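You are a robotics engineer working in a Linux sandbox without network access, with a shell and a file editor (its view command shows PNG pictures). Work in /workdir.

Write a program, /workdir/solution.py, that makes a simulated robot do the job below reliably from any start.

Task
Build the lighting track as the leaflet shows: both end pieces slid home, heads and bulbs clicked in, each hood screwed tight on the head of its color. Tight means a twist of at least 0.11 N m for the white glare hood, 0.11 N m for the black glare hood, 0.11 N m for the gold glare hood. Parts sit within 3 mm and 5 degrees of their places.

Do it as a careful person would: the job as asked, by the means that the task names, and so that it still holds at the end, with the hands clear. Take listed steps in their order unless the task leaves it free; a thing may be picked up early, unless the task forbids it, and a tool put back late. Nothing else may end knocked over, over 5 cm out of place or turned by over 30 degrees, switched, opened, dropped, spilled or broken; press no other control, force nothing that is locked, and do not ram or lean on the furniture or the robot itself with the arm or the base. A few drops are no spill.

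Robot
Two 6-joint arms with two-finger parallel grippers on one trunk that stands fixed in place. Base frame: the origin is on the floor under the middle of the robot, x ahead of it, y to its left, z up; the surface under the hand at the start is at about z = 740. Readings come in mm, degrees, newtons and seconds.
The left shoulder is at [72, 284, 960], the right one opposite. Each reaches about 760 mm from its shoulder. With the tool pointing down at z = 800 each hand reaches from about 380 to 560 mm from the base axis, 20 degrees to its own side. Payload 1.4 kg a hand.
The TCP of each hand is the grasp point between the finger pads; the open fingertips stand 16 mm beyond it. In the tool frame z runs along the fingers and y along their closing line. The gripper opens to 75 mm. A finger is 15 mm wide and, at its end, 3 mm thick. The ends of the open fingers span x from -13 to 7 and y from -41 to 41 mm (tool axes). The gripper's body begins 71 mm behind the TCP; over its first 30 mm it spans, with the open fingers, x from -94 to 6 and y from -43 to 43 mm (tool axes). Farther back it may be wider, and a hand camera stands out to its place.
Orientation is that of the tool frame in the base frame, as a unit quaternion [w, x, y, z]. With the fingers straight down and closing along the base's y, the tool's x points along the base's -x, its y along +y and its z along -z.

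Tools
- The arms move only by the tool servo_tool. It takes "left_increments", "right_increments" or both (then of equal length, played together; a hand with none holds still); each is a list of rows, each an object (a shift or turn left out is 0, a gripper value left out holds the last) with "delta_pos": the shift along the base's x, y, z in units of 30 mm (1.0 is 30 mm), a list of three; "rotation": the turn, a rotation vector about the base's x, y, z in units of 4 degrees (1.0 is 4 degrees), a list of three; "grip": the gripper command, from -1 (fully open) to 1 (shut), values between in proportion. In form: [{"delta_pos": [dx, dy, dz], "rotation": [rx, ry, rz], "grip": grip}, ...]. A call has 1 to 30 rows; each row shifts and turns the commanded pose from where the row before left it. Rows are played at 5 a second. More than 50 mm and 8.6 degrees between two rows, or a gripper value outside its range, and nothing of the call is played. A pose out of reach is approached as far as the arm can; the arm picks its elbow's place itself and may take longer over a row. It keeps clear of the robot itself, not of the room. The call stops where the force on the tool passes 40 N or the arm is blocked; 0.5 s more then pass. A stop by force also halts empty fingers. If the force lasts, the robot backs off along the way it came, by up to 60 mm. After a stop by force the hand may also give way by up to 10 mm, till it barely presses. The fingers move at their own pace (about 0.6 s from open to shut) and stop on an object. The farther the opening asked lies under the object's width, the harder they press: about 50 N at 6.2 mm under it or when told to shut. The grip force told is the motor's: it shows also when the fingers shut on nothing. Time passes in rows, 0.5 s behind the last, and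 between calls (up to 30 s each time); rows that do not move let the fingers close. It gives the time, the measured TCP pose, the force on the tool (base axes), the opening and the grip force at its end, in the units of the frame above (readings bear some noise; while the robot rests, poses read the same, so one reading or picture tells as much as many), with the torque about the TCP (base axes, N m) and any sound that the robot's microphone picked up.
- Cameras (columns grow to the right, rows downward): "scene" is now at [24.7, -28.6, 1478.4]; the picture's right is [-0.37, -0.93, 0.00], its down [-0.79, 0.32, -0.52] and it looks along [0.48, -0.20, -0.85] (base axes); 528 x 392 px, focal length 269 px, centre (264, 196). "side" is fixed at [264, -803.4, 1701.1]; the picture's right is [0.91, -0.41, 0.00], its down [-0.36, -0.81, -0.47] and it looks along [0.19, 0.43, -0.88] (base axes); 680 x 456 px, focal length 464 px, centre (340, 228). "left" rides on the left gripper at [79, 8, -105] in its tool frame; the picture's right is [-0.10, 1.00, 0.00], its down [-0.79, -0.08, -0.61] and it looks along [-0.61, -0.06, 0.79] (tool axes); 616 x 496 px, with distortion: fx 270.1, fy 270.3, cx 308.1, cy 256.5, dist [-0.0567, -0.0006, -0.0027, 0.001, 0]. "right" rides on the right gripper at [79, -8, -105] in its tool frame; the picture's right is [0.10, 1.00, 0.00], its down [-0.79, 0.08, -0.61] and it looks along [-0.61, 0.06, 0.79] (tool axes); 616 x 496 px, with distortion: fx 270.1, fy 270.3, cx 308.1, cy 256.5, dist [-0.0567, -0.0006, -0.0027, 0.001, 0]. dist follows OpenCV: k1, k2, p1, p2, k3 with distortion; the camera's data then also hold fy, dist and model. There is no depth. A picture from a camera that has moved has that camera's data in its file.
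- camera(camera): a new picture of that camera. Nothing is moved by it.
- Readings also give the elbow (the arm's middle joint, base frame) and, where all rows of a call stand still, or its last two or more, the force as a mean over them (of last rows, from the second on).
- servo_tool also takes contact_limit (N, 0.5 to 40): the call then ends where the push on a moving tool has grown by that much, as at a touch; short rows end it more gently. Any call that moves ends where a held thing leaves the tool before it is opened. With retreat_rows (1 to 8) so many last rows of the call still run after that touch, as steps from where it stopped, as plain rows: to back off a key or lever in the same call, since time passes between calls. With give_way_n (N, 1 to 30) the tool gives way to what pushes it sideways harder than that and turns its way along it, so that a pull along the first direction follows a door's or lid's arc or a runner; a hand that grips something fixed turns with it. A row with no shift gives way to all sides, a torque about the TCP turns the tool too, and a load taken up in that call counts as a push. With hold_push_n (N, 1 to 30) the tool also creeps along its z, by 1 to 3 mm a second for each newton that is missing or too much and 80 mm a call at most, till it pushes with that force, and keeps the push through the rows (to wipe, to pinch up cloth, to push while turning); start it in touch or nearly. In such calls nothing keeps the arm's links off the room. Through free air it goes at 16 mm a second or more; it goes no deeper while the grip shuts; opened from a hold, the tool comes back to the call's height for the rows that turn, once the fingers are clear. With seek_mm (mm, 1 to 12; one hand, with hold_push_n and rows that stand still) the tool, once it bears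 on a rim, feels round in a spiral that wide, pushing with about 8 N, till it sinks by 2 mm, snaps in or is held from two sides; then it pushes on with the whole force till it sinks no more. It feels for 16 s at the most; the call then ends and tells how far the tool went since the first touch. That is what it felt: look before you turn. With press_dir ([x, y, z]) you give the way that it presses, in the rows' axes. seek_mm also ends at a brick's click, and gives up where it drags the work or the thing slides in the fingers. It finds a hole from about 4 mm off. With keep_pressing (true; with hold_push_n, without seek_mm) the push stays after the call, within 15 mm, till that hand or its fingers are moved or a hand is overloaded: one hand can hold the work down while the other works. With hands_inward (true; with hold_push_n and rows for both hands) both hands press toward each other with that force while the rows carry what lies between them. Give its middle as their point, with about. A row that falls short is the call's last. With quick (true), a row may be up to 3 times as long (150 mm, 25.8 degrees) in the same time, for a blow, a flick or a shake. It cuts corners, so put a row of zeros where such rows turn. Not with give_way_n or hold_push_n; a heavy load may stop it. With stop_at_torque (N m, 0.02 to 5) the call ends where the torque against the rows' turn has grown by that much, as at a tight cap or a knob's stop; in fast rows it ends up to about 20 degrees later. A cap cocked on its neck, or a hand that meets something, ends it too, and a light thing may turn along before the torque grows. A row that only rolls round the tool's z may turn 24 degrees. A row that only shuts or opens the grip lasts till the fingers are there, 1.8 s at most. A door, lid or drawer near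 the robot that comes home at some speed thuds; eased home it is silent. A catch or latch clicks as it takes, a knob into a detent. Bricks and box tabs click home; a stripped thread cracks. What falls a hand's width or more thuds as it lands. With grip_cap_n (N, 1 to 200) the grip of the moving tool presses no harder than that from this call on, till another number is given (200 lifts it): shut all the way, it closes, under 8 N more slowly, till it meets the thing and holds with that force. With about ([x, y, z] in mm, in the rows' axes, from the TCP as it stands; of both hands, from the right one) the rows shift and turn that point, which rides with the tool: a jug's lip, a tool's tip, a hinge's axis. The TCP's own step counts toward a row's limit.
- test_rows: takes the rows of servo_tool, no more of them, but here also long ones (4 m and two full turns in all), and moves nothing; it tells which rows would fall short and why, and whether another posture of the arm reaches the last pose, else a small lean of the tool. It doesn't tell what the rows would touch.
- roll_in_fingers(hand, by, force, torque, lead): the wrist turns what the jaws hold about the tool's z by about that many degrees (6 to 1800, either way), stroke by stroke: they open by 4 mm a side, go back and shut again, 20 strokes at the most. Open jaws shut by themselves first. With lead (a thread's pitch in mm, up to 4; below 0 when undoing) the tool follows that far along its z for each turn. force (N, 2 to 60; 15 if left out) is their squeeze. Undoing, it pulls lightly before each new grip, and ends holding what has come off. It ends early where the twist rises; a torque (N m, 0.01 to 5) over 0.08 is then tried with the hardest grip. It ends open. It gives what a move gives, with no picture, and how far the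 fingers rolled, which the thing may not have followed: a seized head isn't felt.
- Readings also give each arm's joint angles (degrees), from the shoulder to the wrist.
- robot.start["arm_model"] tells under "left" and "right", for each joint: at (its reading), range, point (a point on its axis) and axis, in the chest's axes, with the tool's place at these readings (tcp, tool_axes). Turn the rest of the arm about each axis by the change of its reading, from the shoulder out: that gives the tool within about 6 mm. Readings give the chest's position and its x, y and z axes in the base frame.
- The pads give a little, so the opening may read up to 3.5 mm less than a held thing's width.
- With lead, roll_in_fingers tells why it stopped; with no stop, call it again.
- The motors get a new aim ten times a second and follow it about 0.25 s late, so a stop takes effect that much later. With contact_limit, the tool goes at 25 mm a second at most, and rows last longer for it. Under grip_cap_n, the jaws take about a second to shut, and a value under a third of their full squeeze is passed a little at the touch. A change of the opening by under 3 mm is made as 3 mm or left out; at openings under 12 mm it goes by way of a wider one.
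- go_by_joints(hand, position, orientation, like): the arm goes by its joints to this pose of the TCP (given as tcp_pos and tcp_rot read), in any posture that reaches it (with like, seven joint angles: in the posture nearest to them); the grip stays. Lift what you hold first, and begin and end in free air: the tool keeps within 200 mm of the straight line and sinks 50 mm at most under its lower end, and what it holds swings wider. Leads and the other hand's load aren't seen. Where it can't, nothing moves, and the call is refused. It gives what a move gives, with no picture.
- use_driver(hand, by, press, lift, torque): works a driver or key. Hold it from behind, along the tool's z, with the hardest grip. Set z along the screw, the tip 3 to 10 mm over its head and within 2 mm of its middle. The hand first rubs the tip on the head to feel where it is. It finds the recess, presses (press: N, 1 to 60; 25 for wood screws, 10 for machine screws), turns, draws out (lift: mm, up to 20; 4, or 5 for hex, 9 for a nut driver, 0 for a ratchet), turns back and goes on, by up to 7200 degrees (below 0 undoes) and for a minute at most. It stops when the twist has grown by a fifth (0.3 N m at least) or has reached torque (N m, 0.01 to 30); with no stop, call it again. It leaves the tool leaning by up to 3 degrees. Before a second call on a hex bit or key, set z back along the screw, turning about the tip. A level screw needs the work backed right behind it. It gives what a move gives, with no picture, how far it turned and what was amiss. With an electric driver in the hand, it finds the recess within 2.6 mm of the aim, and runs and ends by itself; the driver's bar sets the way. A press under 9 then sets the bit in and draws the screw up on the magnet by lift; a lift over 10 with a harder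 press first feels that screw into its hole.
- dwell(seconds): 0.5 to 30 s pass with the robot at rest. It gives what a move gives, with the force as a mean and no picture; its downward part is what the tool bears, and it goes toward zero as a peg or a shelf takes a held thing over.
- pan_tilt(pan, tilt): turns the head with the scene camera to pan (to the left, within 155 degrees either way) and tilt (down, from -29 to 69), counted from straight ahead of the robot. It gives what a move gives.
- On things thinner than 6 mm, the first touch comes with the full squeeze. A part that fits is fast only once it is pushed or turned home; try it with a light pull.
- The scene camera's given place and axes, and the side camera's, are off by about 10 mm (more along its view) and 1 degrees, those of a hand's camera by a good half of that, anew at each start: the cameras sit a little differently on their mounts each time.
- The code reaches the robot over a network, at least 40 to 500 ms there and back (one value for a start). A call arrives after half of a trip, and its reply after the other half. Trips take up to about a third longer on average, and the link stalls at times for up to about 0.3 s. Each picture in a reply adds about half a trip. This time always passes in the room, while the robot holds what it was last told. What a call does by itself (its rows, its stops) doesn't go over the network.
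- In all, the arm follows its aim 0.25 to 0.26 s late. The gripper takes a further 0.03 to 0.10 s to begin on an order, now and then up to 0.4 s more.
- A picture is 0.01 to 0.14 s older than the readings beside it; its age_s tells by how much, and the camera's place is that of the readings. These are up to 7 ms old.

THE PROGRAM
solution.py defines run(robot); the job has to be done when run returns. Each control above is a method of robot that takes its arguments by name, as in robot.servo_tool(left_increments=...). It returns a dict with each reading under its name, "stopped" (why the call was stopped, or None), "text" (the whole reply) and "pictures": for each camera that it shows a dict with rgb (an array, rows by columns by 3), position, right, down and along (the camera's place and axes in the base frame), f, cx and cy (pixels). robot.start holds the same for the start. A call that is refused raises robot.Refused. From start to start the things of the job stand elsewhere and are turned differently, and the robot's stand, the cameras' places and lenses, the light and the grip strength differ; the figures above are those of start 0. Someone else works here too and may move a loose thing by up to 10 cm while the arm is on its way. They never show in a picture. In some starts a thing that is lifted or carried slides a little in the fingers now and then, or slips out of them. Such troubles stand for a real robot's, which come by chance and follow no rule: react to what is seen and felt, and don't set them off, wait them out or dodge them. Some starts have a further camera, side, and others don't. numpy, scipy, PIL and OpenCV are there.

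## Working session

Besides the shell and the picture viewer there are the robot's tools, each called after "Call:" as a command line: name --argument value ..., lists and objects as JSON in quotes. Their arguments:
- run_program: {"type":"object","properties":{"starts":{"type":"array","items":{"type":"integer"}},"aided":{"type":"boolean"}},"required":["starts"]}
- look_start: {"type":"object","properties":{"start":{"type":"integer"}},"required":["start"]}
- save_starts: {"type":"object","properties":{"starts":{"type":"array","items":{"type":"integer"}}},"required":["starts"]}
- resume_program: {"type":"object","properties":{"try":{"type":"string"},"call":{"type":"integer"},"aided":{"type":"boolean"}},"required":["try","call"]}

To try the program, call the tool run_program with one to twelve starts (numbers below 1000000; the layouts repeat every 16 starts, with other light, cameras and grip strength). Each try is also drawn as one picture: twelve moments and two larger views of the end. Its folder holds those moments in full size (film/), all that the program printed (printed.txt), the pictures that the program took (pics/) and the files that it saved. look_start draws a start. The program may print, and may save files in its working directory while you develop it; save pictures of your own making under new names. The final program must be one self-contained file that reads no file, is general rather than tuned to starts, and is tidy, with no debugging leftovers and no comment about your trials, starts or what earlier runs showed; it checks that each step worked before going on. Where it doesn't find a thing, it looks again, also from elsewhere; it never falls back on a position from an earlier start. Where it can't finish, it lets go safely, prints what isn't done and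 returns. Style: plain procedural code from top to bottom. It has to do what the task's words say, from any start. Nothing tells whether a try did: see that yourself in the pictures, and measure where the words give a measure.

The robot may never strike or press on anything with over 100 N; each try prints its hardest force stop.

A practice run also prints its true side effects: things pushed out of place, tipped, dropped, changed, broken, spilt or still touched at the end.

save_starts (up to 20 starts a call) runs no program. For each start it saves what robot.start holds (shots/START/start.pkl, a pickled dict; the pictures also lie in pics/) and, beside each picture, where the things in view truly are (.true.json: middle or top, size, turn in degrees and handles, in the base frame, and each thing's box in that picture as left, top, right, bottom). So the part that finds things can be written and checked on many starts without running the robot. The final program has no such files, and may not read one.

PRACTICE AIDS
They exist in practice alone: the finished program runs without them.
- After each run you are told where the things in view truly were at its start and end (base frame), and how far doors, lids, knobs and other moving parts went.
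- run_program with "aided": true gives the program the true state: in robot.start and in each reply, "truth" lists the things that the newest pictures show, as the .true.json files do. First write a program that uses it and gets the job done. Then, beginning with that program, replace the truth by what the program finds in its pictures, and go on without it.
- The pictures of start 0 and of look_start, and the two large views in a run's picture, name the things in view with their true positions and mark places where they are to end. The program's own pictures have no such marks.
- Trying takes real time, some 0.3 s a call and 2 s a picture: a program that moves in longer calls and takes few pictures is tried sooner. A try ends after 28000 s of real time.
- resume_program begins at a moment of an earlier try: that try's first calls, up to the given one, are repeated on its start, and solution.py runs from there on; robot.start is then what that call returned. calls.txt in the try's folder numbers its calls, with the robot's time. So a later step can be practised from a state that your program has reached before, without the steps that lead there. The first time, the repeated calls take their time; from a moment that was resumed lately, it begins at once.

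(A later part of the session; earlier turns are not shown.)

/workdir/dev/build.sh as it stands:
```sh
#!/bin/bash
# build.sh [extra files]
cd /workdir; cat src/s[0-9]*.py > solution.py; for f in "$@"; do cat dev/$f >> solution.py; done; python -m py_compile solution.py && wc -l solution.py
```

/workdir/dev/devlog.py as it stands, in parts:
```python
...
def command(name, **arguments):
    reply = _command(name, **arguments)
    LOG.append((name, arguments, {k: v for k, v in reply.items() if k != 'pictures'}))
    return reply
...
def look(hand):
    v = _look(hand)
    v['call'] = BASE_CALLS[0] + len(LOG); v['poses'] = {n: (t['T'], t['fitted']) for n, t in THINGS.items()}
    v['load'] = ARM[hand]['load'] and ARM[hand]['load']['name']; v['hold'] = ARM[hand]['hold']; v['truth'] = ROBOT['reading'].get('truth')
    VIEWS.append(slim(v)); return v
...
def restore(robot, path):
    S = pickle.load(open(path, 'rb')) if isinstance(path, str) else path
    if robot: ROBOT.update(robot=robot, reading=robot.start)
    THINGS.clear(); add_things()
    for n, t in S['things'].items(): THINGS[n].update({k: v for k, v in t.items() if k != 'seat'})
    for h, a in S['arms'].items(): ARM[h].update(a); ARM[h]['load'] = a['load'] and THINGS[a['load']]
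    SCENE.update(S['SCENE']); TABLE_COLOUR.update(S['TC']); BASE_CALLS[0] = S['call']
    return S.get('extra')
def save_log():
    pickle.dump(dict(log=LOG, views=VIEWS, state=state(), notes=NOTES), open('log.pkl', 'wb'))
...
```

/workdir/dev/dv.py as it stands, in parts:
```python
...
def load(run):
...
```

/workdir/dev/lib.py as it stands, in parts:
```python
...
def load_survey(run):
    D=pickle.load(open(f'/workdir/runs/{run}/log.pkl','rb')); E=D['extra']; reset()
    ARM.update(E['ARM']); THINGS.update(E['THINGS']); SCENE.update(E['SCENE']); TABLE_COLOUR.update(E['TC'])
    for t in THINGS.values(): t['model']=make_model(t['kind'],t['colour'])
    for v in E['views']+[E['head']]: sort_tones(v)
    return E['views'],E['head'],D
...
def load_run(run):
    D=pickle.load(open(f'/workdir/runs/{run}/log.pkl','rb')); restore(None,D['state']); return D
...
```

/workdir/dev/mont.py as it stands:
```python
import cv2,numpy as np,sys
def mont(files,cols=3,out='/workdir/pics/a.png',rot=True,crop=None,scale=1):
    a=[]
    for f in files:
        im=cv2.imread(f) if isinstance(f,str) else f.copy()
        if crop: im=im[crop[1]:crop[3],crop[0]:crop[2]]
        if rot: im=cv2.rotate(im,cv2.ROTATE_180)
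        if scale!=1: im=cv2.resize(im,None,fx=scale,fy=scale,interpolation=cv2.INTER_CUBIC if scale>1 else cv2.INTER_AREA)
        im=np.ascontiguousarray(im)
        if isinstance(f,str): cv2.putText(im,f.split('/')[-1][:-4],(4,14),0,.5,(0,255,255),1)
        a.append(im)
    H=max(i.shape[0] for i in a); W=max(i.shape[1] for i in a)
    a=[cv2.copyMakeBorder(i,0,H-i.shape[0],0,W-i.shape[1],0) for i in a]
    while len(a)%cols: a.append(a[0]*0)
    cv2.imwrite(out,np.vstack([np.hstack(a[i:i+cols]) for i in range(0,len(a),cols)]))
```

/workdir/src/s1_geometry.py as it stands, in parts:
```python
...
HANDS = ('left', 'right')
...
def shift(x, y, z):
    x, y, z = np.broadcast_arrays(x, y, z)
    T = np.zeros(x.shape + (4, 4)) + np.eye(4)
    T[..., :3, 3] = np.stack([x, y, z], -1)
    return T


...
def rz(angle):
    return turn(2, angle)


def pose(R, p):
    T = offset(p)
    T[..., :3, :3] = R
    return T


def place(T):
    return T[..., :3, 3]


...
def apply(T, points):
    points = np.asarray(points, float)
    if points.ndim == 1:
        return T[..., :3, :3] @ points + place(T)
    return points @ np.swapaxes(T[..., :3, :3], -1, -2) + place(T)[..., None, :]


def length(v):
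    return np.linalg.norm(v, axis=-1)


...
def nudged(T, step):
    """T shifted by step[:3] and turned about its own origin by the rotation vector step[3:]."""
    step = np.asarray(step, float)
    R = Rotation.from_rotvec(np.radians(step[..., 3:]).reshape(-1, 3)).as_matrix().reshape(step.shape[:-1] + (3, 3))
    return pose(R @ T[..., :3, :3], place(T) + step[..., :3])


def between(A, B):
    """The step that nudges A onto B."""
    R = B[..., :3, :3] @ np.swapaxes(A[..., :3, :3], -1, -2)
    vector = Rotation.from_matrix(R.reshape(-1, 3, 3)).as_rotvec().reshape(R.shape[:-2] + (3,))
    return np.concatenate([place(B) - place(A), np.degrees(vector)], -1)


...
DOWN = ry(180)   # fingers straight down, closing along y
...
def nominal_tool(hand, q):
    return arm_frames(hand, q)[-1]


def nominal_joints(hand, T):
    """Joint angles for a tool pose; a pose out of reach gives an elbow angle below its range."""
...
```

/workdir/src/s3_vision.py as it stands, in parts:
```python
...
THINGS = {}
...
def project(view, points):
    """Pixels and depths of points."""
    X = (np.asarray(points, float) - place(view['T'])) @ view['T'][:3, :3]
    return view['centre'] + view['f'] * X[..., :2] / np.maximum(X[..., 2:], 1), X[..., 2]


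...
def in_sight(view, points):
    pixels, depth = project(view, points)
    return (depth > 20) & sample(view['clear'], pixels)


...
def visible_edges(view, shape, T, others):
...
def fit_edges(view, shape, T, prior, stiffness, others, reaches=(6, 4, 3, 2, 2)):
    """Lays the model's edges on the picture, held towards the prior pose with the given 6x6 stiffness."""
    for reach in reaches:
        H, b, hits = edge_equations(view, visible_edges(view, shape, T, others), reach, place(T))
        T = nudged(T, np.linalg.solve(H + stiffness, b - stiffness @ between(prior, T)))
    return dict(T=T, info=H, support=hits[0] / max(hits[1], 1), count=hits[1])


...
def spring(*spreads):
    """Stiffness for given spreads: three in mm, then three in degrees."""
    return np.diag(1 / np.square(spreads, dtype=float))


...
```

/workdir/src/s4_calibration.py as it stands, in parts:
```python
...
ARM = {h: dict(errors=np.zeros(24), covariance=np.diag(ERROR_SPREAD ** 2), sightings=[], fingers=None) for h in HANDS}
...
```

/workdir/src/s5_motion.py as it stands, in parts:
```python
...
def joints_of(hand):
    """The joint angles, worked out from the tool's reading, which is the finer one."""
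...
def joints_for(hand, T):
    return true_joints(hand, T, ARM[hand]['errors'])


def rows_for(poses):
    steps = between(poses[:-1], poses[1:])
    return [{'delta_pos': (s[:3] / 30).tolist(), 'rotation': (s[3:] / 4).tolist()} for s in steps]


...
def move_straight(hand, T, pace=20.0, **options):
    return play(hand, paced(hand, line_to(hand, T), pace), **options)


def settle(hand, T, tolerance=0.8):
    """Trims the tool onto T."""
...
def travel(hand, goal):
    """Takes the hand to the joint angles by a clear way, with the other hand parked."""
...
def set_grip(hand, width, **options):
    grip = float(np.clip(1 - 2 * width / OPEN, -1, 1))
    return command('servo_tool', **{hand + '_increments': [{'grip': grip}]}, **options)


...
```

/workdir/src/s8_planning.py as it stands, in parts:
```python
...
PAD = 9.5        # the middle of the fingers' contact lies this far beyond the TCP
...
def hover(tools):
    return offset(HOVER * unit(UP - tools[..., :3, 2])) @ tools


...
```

View /workdir/pics/a.png

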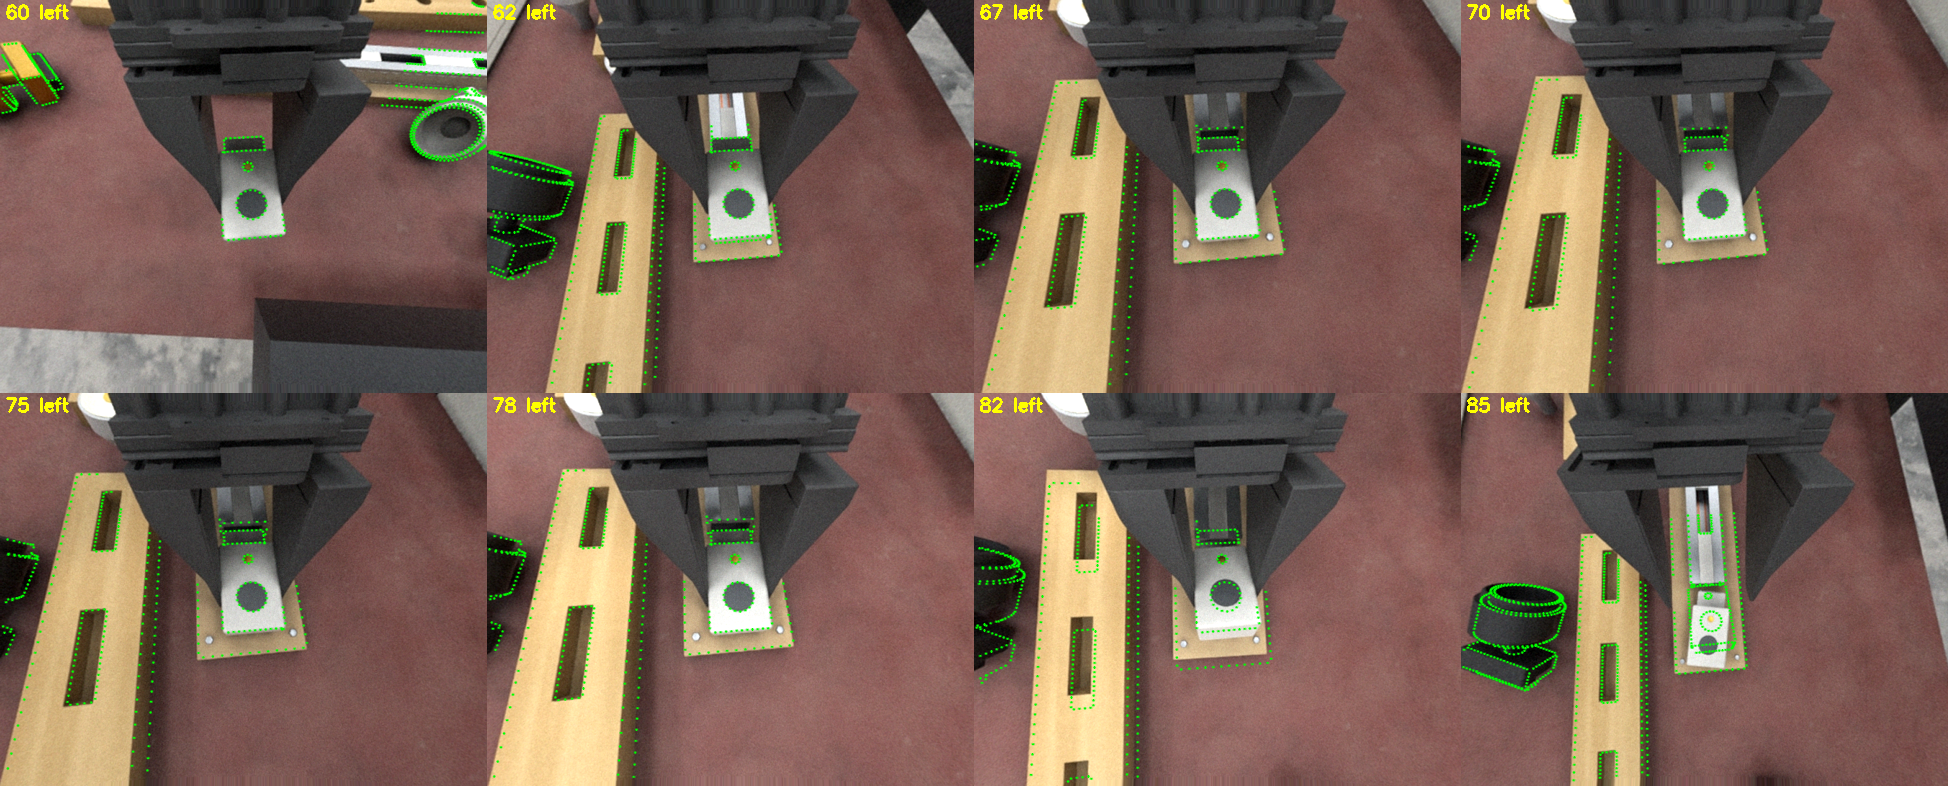

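```bash
cd /workdir && cat >> dev/lib.py <<'EOF'
def zoom(v,p,things=(),h=40,s=6,gain=1.3):
    c=project(v,p)[0]; c0=np.round(c).astype(int)-h
    M=np.float32([[s,0,-c0[0]*s+s/2-.5],[0,s,-c0[1]*s+s/2-.5]]); im=cv2.warpAffine(np.clip(v['rgb'][...,::-1]*gain,0,255).astype(np.uint8),M,(2*h*s,2*h*s),flags=cv2.INTER_CUBIC)
    for t in things:
        for q in visible_edges({**v,'clear':v['inside']},t['model'],t['T'],[o for o in things if o is not t])['pixels']: cv2.circle(im,tuple(np.round((q-c0+.5)*s-.5).astype(int)),1,(0,255,0),-1)
    return im
EOF
cat > dev/t18.py <<'EOF'
exec(open('/workdir/dev/lib.py').read())
C=[]
for s in [1,2,4,9,10,11,13]:
    V,H,D=load_survey(f'007_start{s}'); tr=THINGS['track']
    for v in V:
        for sg in (1,-1):
            p=apply(tr['T'],[0,190*sg,22]); e=place(v['T'])-p
            if in_sight(v,p[None])[0] and e[1]*sg>0:
                f=fit_edges(v,tr['model'],tr['T'],tr['T'],spring(3,3,3,1,1,1),[])
                C.append((e[1]*sg/length(e)**2,zoom(v,p,[dict(tr,T=f['T'])],30,8)))
C.sort(key=lambda c:-c[0]); mont([c[1] for c in C[:8]],4)
EOF
python dev/t18.py
```

```text
(no output)
```

View /workdir/pics/a.png

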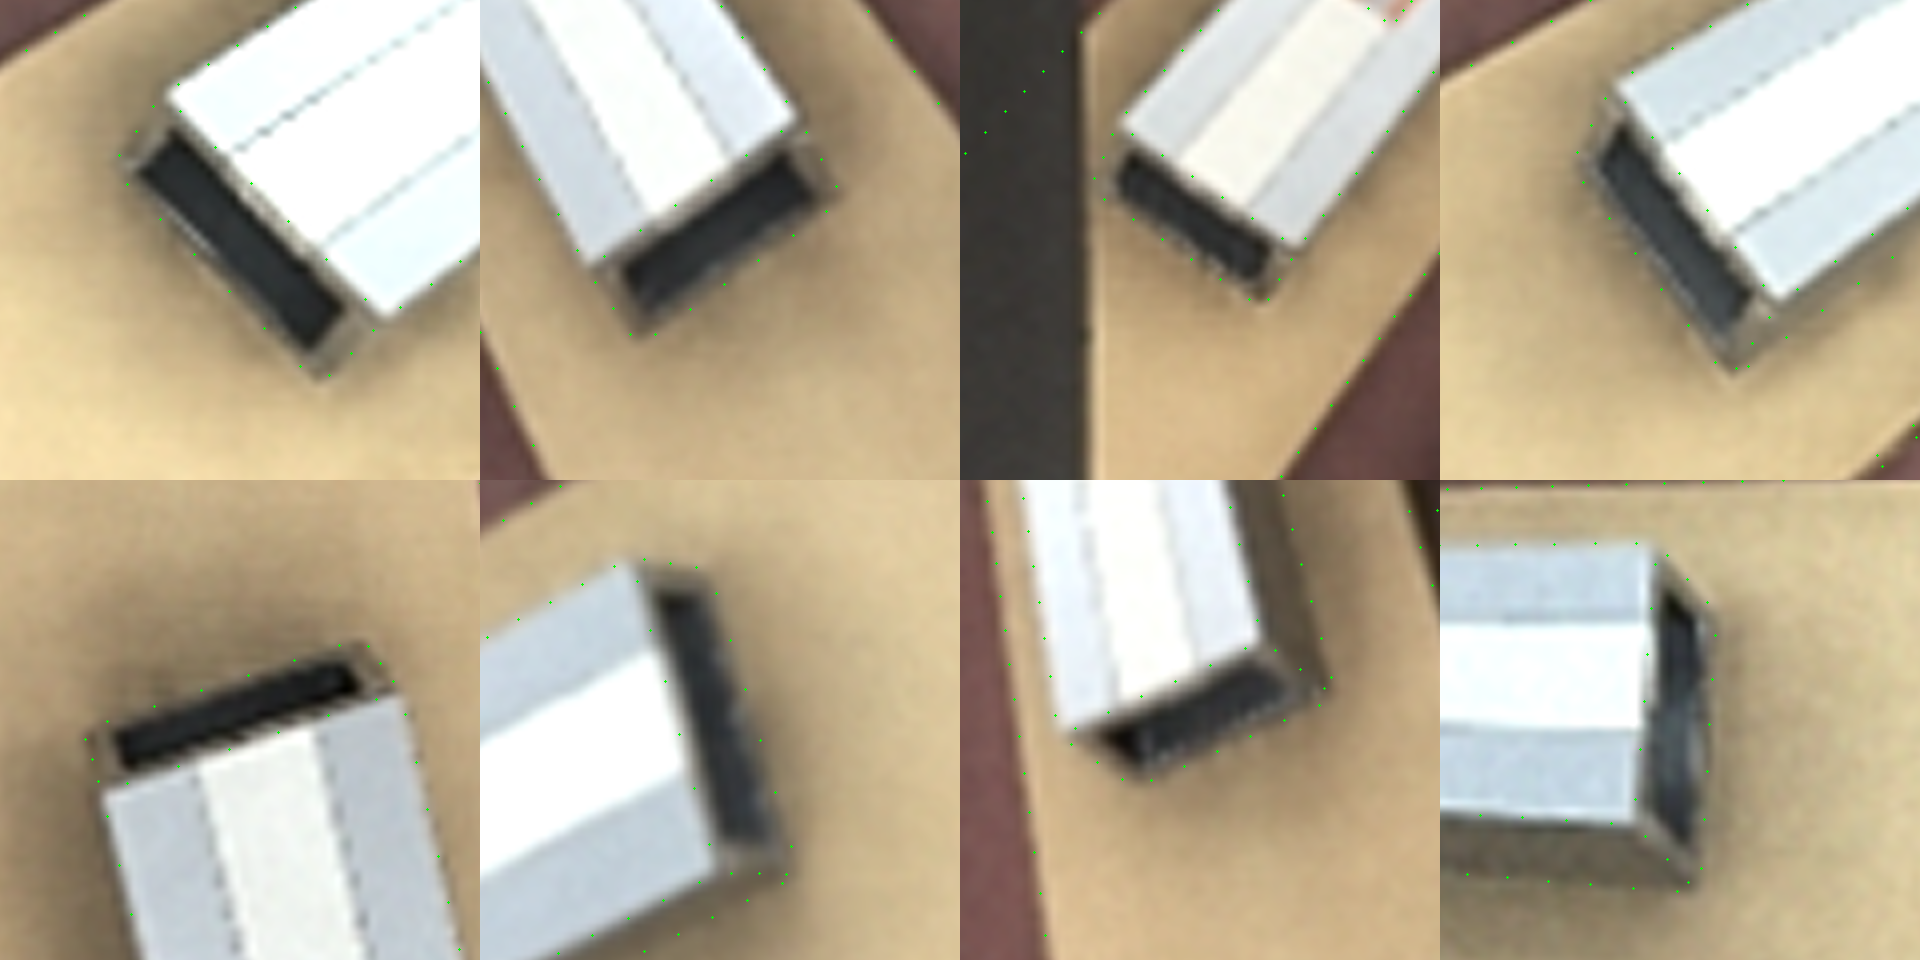

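```bash
cd /workdir && cat >> src/s1_geometry.py <<'EOF'


def jacobian(hand, q):
    """How the tool shifts (mm) and turns (degrees) for each degree of each joint; a column for each joint."""
    return between(nominal_tool(hand, q), nominal_tool(hand, q + 0.01 * np.eye(6))).T / 0.01


def joint_torques(hand, q, force, torque=(0, 0, 0)):
    """The joints' torques (N m) that make the tool bear on something with this force (N) and torque (N m)."""
    return np.r_[np.degrees(force) / 1000, torque] @ jacobian(hand, q)
EOF
cat > dev/t19.py <<'EOF'
exec(open('/workdir/dev/lib.py').read())
def rpose(r,h):
    w,x,y,z=r[h+'_tcp_rot']; return pose(Rotation.from_quat([x,y,z,w]).as_matrix(),r[h+'_tcp_pos'])
R=[]
for run in ['007_start0','007_start1','007_start5','007_start9']:
    D=pickle.load(open(f'/workdir/runs/{run}/log.pkl','rb')); C={h:rpose(D['start'],h) for h in HANDS}
    for n,k,r in D['log']:
        if n!='servo_tool': continue
        for h in HANDS:
            if h+'_increments' in k:
                for row in k[h+'_increments']: C[h]=nudged(C[h],np.r_[np.array(row.get('delta_pos',[0,0,0]))*30,np.array(row.get('rotation',[0,0,0]))*4])
                q=nominal_joints(h,rpose(r,h)); e=nominal_joints(h,C[h])-q
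                if not any(k[h+'_increments'][-1].get('delta_pos',[0])): R.append(np.r_[e,-joint_torques(h,q,r[h+'_contact_force'],r[h+'_ft_torque'])])
R=np.array(R); print(len(R))
for j in range(6):
    e,t=R[:,j],R[:,6+j]; ok=abs(e)<3; a=np.polyfit(e[ok],t[ok],1); print(j,a,np.corrcoef(e[ok],t[ok])[0,1].round(2),e[ok].std().round(2),t[ok].std().round(2),np.percentile(abs(t),[50,90]),np.percentile(abs(e),[50,90]))
D=load_run('008_start10')
for n,k,r in D['log'][77:84]:
    if 'left_tcp_pos' in r: q=nominal_joints('left',rpose(r,'left')); print(n,q,-joint_torques('left',q,r['left_contact_force'],r['left_ft_torque']))
print(D['log'][79][2]['text'])
EOF
python dev/t19.py
```

```text
112
0 [ 0.71 -0.04] 0.15 0.13 0.6 [0.31 0.98] [0.07 0.18]
1 [-0.2  -0.08] -0.12 0.37 0.61 [0.46 1.02] [0.26 0.57]
2 [ 0.46 -0.07] 0.14 0.47 1.5 [1.3  2.25] [0.3  0.78]
3 [ 0.01 -0.12] 0.0 0.53 1.17 [1.05 1.79] [0.41 0.82]
4 [0.08 0.01] 0.24 0.55 0.18 [0.11 0.26] [0.54 0.74]
5 [0.08 0.01] 0.22 0.52 0.19 [0.11 0.33] [0.5  0.72]
dwell [ -17.12   38.82  109.05   27.16  111.75 -102.95] [ 0.03  0.85  0.29 -0.07 -0.22  0.03]
servo_tool [-13.69  38.65 110.62  26.   115.91 -98.79] [ 4.73 -3.47 -1.91 -0.07 -1.1   0.  ]
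servo_tool [-10.14  38.55 110.97  26.57 122.66 -94.86] [ 7.02 -1.68  1.05  1.35 -1.95  0.39]
servo_tool [ -8.76  38.09 111.36  28.91 113.47 -93.88] [-0.19 -0.14  1.09  0.82  0.1   0.22]
servo_tool [ -7.69  30.26 107.89  38.77 121.3  -92.4 ] [-0.96 -0.13  1.33  1.    0.43  0.25]
time: 215.6
left_tcp_pos: [407.8, 499.8, 782.9]
left_tcp_rot: [-0.164, 0.652, 0.724, 0.158]
left_contact_force: [-3.4, 12.2, -10.0]
left_mean force: [-0.94, 9.7, -7.32]
left_ft_torque: [0.62, -0.11, -0.19]
left_width: 35.1
left_finger_force: 53.0
left_joint angles: [-13.7, 38.7, 0.0, 110.5, 26.1, 115.9, -98.7]
left_elbow: [240.0, 343.9, 1166.0]
right_tcp_pos: [149.9, -580.6, 1008.8]
right_tcp_rot: [-0.001, 0.587, 0.81, 0.002]
right_contact_force: [0.5, -0.1, -0.4]
right_mean force: [-0.03, 0.38, -0.05]
right_ft_torque: [-0.03, 0.05, -0.03]
right_width: 75.1
right_finger_force: 0.0
right_joint angles: [-72.2, 15.3, 0.0, 80.7, 84.2, 89.9, -0.3]
right_elbow: [86.9, -385.1, 1214.9]
left joints allow a turn about the tool's z of: [10.0, -220.0]
chest position: [0.0, 0.4, 960.0]
chest axes: [[1.0, 0.0, -0.0002], [0.0, 1.0, -0.0005], [0.0002, 0.0005, 1.0]]
head pan, tilt: [0.0, 55.0]
```

```bash
cd /workdir && cat > dev/e4.py <<'EOF'
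def run(robot):
    restore(robot, '/workdir/runs/008_start10/ck_survey.pkl')
    try:
        hand = 'left'; tool = THINGS['track']['T'] @ shift(0, 55, 24) @ rz(90) @ DOWN @ shift(0, 0, -PAD)
        set_grip(hand, 55); travel(hand, joints_for(hand, hover(tool))); move_straight(hand, tool, 8); settle(hand, tool); set_grip(hand, 0)
        look(hand)
        q0 = joints_of(hand); aim = q0 + ARM[hand]['lag']
        for j in range(6):
            for f in (1, 2, 0, -1, -2, 0):
                new = q0 + np.eye(6)[j] * f * (1, 1, 1, 2, 3, 2)[j]
                r = command('servo_tool', left_increments=rows_for(nominal_tool(hand, np.linspace(aim, new, 4))) + [{}] * 4); aim = new
                NOTES.append((aim, joints_of(hand), r['left_mean force'], r['left_ft_torque'], r['stopped']))
                if abs(f) == 2: look(hand)
        set_grip(hand, 55); NOTES.append((aim, joints_of(hand), [0, 0, 0], [0, 0, 0], None)); move_straight(hand, hover(tool), 8)
    finally:
        save_log()
EOF
dev/build.sh devlog.py e4.py
```

```text
1716 solution.py
```

Call:
resume_program --try "008_start10" --call 50 --aided true

```text
start 10: the program ran to its end; ended at 281 s after 57 calls; force stops 0; side effects: none; picture: runs/009_start10/film.png
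truly, at the start (base frame, mm): power feed middle [220.0, 436.0, 753.0], turned 8.0 degrees; end cap middle [356.0, -64.0, 753.0], turned -49.0 degrees; white track head middle [330.0, 218.0, 766.0], turned -150.0 degrees; black track head middle [595.0, 501.0, 766.0], turned -21.0 degrees; gold track head middle [353.0, 705.0, 766.0], turned -137.0 degrees; spot bulb middle [597.0, 220.0, 765.0], turned -138.0 degrees; spot bulb middle [502.0, 358.0, 765.0], turned -91.0 degrees; spot bulb middle [213.0, 185.0, 765.0], turned -154.0 degrees; white glare hood middle [532.0, -187.0, 763.0], turned 55.0 degrees; black glare hood middle [607.0, -69.0, 763.0], turned 66.0 degrees; gold glare hood middle [342.0, -214.0, 763.0], turned 120.0 degrees; bulb block middle [540.0, 206.0, 751.0], turned -87.0 degrees; head block middle [511.0, 540.0, 751.0], turned -90.0 degrees
truly, at the end (base frame, mm): power feed middle [220.0, 436.0, 753.0], turned 8.0 degrees; end cap middle [356.0, -64.0, 753.0], turned -49.0 degrees; white track head middle [330.0, 218.0, 766.0], turned -150.0 degrees; black track head middle [595.0, 501.0, 766.0], turned -21.0 degrees; gold track head middle [353.0, 705.0, 766.0], turned -137.0 degrees; spot bulb middle [597.0, 220.0, 765.0], turned -138.0 degrees; spot bulb middle [502.0, 358.0, 765.0], turned -91.0 degrees; spot bulb middle [213.0, 185.0, 765.0], turned -154.0 degrees; white glare hood middle [532.0, -187.0, 763.0], turned 55.0 degrees; black glare hood middle [607.0, -69.0, 763.0], turned 66.0 degrees; gold glare hood middle [342.0, -214.0, 763.0], turned 120.0 degrees; bulb block middle [540.0, 206.0, 751.0], turned -87.0 degrees; head block middle [511.0, 540.0, 751.0], turned -90.0 degrees; leaflet middle [788.0, 223.0,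 873.0], turned -92.0 degrees
```

```bash
cd /workdir && cat > dev/t20.py <<'EOF'
exec(open('/workdir/dev/lib.py').read())
D=load_run('009_start10'); N=D['notes'][:-1]; q0=N[0][0]-np.eye(6)[0]
E=np.array([a-q for a,q,F,M,s in N]); Tq=np.array([-joint_torques('left',q,F,M) for a,q,F,M,s in N]); Q=np.array([q-q0 for a,q,F,M,s in N])
for e,t,q,n in list(zip(E,Tq,Q,N))[::1]: print(e.round(1),t.round(2),np.round(n[2],0))
for j in range(6): print(j,np.polyfit(E[:,j],Tq[:,j],1),np.corrcoef(E[:,j],Tq[:,j])[0,1].round(3))
EOF
python dev/t20.py
```

```text
[ 0.6  0.3 -0.2  0.1 -0.3 -0.2] [ 2.34  0.24  1.71  1.28 -0.37 -0.26] [ 4.  7. -2.]
[ 0.6  0.3 -0.1 -0.  -1.9 -0.6] [ 3.74  0.48 -0.13  0.64 -0.6  -0.24] [-5.  9. -1.]
[-0.3  0.3 -0.2  0.1 -1.2 -0.7] [-1.52 -1.61 -0.69  0.12  0.04  0.03] [ 2. -4. -5.]
[-0.4  0.1 -0.1  0.1  0.1  0.1] [-2.77 -2.99 -3.93 -1.26  0.38  0.34] [-7. -8. -6.]
[-0.7 -0.  -0.1  0.2  1.2  0.8] [-4.3  -3.75 -3.25 -1.01  0.71  0.47] [ -1. -11.  -9.]
[ 0.1  0.2 -0.2  0.2  0.4  0.3] [ 1.57 -0.67  0.88  1.21 -0.09 -0.14] [ 3.  5. -5.]
[ 0.2  0.7  0.2 -0.2  0.5  0.3] [ 1.27  1.61 -1.08 -0.56  0.08  0.13] [-9.  2.  5.]
[ 0.2  1.4  0.4 -0.3  0.4  0.3] [ 1.06  5.27  0.98 -0.56  0.23  0.19] [-9.  2. 16.]
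[ 0.2 -0.2  0.3 -0.4  0.5  0.2] [ 0.59 -0.32  0.32  0.93 -0.01 -0.09] [ 0.  2. -4.]
[ 0.1 -0.8  0.2 -0.2  0.3  0.3] [ 0.51 -4.21 -0.42  1.46 -0.22 -0.2 ] [  6.   2. -16.]
[-0.  -1.  -0.7  0.6 -0.4 -0.2] [-0.11 -9.13 -3.66  0.58 -0.3  -0.06] [  7.   1. -28.]
[ 0.   0.5 -0.5  0.5 -0.5 -0.2] [-0.52 -3.1  -3.2  -0.79 -0.04  0.17] [-5. -2. -8.]
[ 0.1  0.4  0.3  0.6 -0.4 -0.1] [-0.35 -0.33  0.51 -0.34 -0.06  0.1 ] [4. 0. 1.]
[ 0.1  0.7  0.7  1.2 -0.4 -0.2] [-0.16  2.08  3.32  0.56  0.05  0.05] [9. 1. 6.]
[ 0.   0.2 -0.2  0.2 -0.3 -0.1] [-0.04 -2.01 -2.9  -0.37  0.17  0.06] [-8. -1. -6.]
[ 0.1 -0.1 -0.3 -0.7 -0.3 -0.2] [-0.32 -4.53 -5.76 -1.45 -0.14  0.28] [-13.  -3. -11.]
[ 0.1 -0.3 -0.9 -1.2 -0.3 -0.1] [-0.43 -7.32 -8.42 -2.19  0.03  0.27] [-17.  -4. -18.]
[ 0.1  0.   0.2 -0.3 -0.3 -0. ] [-0.2  -0.31  1.79  1.04 -0.08 -0.17] [ 8.  0. -3.]
[ 0.1  0.1  0.1  1.4 -0.3 -0. ] [-0.47 -1.76 -0.41  0.4  -0.06 -0.06] [ 2. -1. -6.]
[-0.   0.2  0.   3.4 -0.3 -0.1] [-0.16 -1.87  0.74  1.2  -0.06 -0.06] [ 6.  1. -8.]
[ 0.   0.2 -0.  -0.1 -0.3 -0.1] [-0.28 -2.78 -2.37 -0.77  0.08  0.17] [-2. -1. -6.]
[-0.   0.   0.2 -2.1 -0.4 -0.1] [-0.13 -1.71 -2.67 -1.23  0.14  0.16] [-6. -1. -2.]
[ 0.1  0.1  0.2 -4.1 -0.3 -0.1] [-0.02 -0.86 -0.95 -0.62 -0.04 -0.05] [-1. -0. -1.]
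[ 0.1  0.2  0.  -0.1 -0.4 -0.1] [-0.13 -0.67  1.39  0.78 -0.07 -0.17] [ 7.  1. -3.]
[ 0.1  0.1  0.1 -0.2  2.3 -0.1] [-0.19  0.32  1.25  0.52  0.47 -0.12] [4. 0. 0.]
[ 0.1  0.1  0.  -0.1  5.1 -0. ] [-0.78  0.48 -0.33  0.26  1.24 -0.14] [-3. -3.  0.]
[ 0.1  0.3 -0.2  0.1 -0.3 -0. ] [-0.17  0.26  1.65  0.74 -0.06 -0.13] [ 6.  0. -0.]
[ 0.1  0.2 -0.  -0.1 -3.2 -0.1] [-0.5  -1.61 -3.31 -1.03 -0.25  0.22] [-10.  -3.  -3.]
[ 0.1  0.2 -0.2  0.1 -5.4  0.1] [ 0.33  0.62  1.69  0.95 -0.83 -0.09] [ 5.  2. -0.]
[ 0.2  0.2 -0.2  0.1  0.2  0. ] [-0.12 -1.43 -1.92 -0.43  0.2   0.16] [-5. -1. -4.]
[ 0.1  0.2 -0.2  0.2  0.1  1.9] [0.45 0.17 1.   0.83 0.12 0.21] [ 2.  2. -2.]
[ 0.1  0.2 -0.2  0.2  0.1  3.8] [ 0.26 -0.15  1.09  0.8   0.17  0.54] [ 4.  3. -2.]
[ 0.   0.2 -0.  -0.1  0.1  0. ] [ 0.59 -1.61 -1.66 -0.45  0.17  0.17] [-3.  2. -4.]
[ 0.1  0.1 -0.  -0.   0.1 -1.8] [ 0.32 -1.48 -1.85 -0.39  0.23 -0.2 ] [-4. -0. -4.]
[ 0.1  0.3 -0.2  0.2  0.1 -3.7] [ 0.52 -0.53  0.1   0.52  0.18 -0.65] [ 1. -0. -3.]
[ 0.1  0.2 -0.  -0.1  0.1  0.1] [ 0.36 -1.21 -1.29 -0.2   0.22  0.05] [-3.  1. -3.]
0 [ 5.49 -0.38] 0.916
1 [ 5.28 -2.16] 0.808
2 [ 5.11 -0.64] 0.611
3 [0.35 0.04] 0.406
4 [0.19 0.07] 0.85
5 [0.15 0.03] 0.684
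```

```bash
cd /workdir; ls; wc -l src/* dev/*.py; cat dev/build.sh
```

```text
__pycache__
dev
pics
runs
shots
solution.py
src
start0
   207 src/s1_geometry.py
   150 src/s2_shapes.py
   252 src/s3_vision.py
   124 src/s4_calibration.py
   261 src/s5_motion.py
   171 src/s6_survey.py
   202 src/s7_finding.py
   173 src/s8_planning.py
   122 src/s9_handling.py
    88 dev/ba.py
    38 dev/devlog.py
    19 dev/dv.py
    16 dev/e1.py
    20 dev/e2.py
    18 dev/e3.py
    16 dev/e4.py
    26 dev/em.py
    19 dev/em1.py
    14 dev/em2.py
    29 dev/em3.py
     8 dev/em4.py
    37 dev/ex.py
    26 dev/fg.py
    22 dev/fg2.py
    52 dev/fg3.py
    11 dev/gb.py
    16 dev/k0.py
    27 dev/kin.py
    86 dev/lib.py
    22 dev/mock.py
    30 dev/mods.py
    15 dev/mont.py
    16 dev/plot.py
    33 dev/sh1.py
    22 dev/sh2.py
     3 dev/show.py
    11 dev/t1.py
     5 dev/t10.py
    12 dev/t11.py
    15 dev/t12.py
     8 dev/t13.py
     9 dev/t14.py
    14 dev/t15.py
     9 dev/t16.py
    12 dev/t17.py
    11 dev/t18.py
    20 dev/t19.py
    36 dev/t2.py
     5 dev/t20.py
    17 dev/t3.py
    15 dev/t4.py
    21 dev/t5.py
    16 dev/t6.py
    11 dev/t7.py
    14 dev/t8.py
     4 dev/t9.py
   116 dev/vis0.py
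  2772 total
#!/bin/bash
# build.sh [extra files]
cd /workdir; cat src/s[0-9]*.py > solution.py; for f in "$@"; do cat dev/$f >> solution.py; done; python -m py_compile solution.py && wc -l solution.py
```

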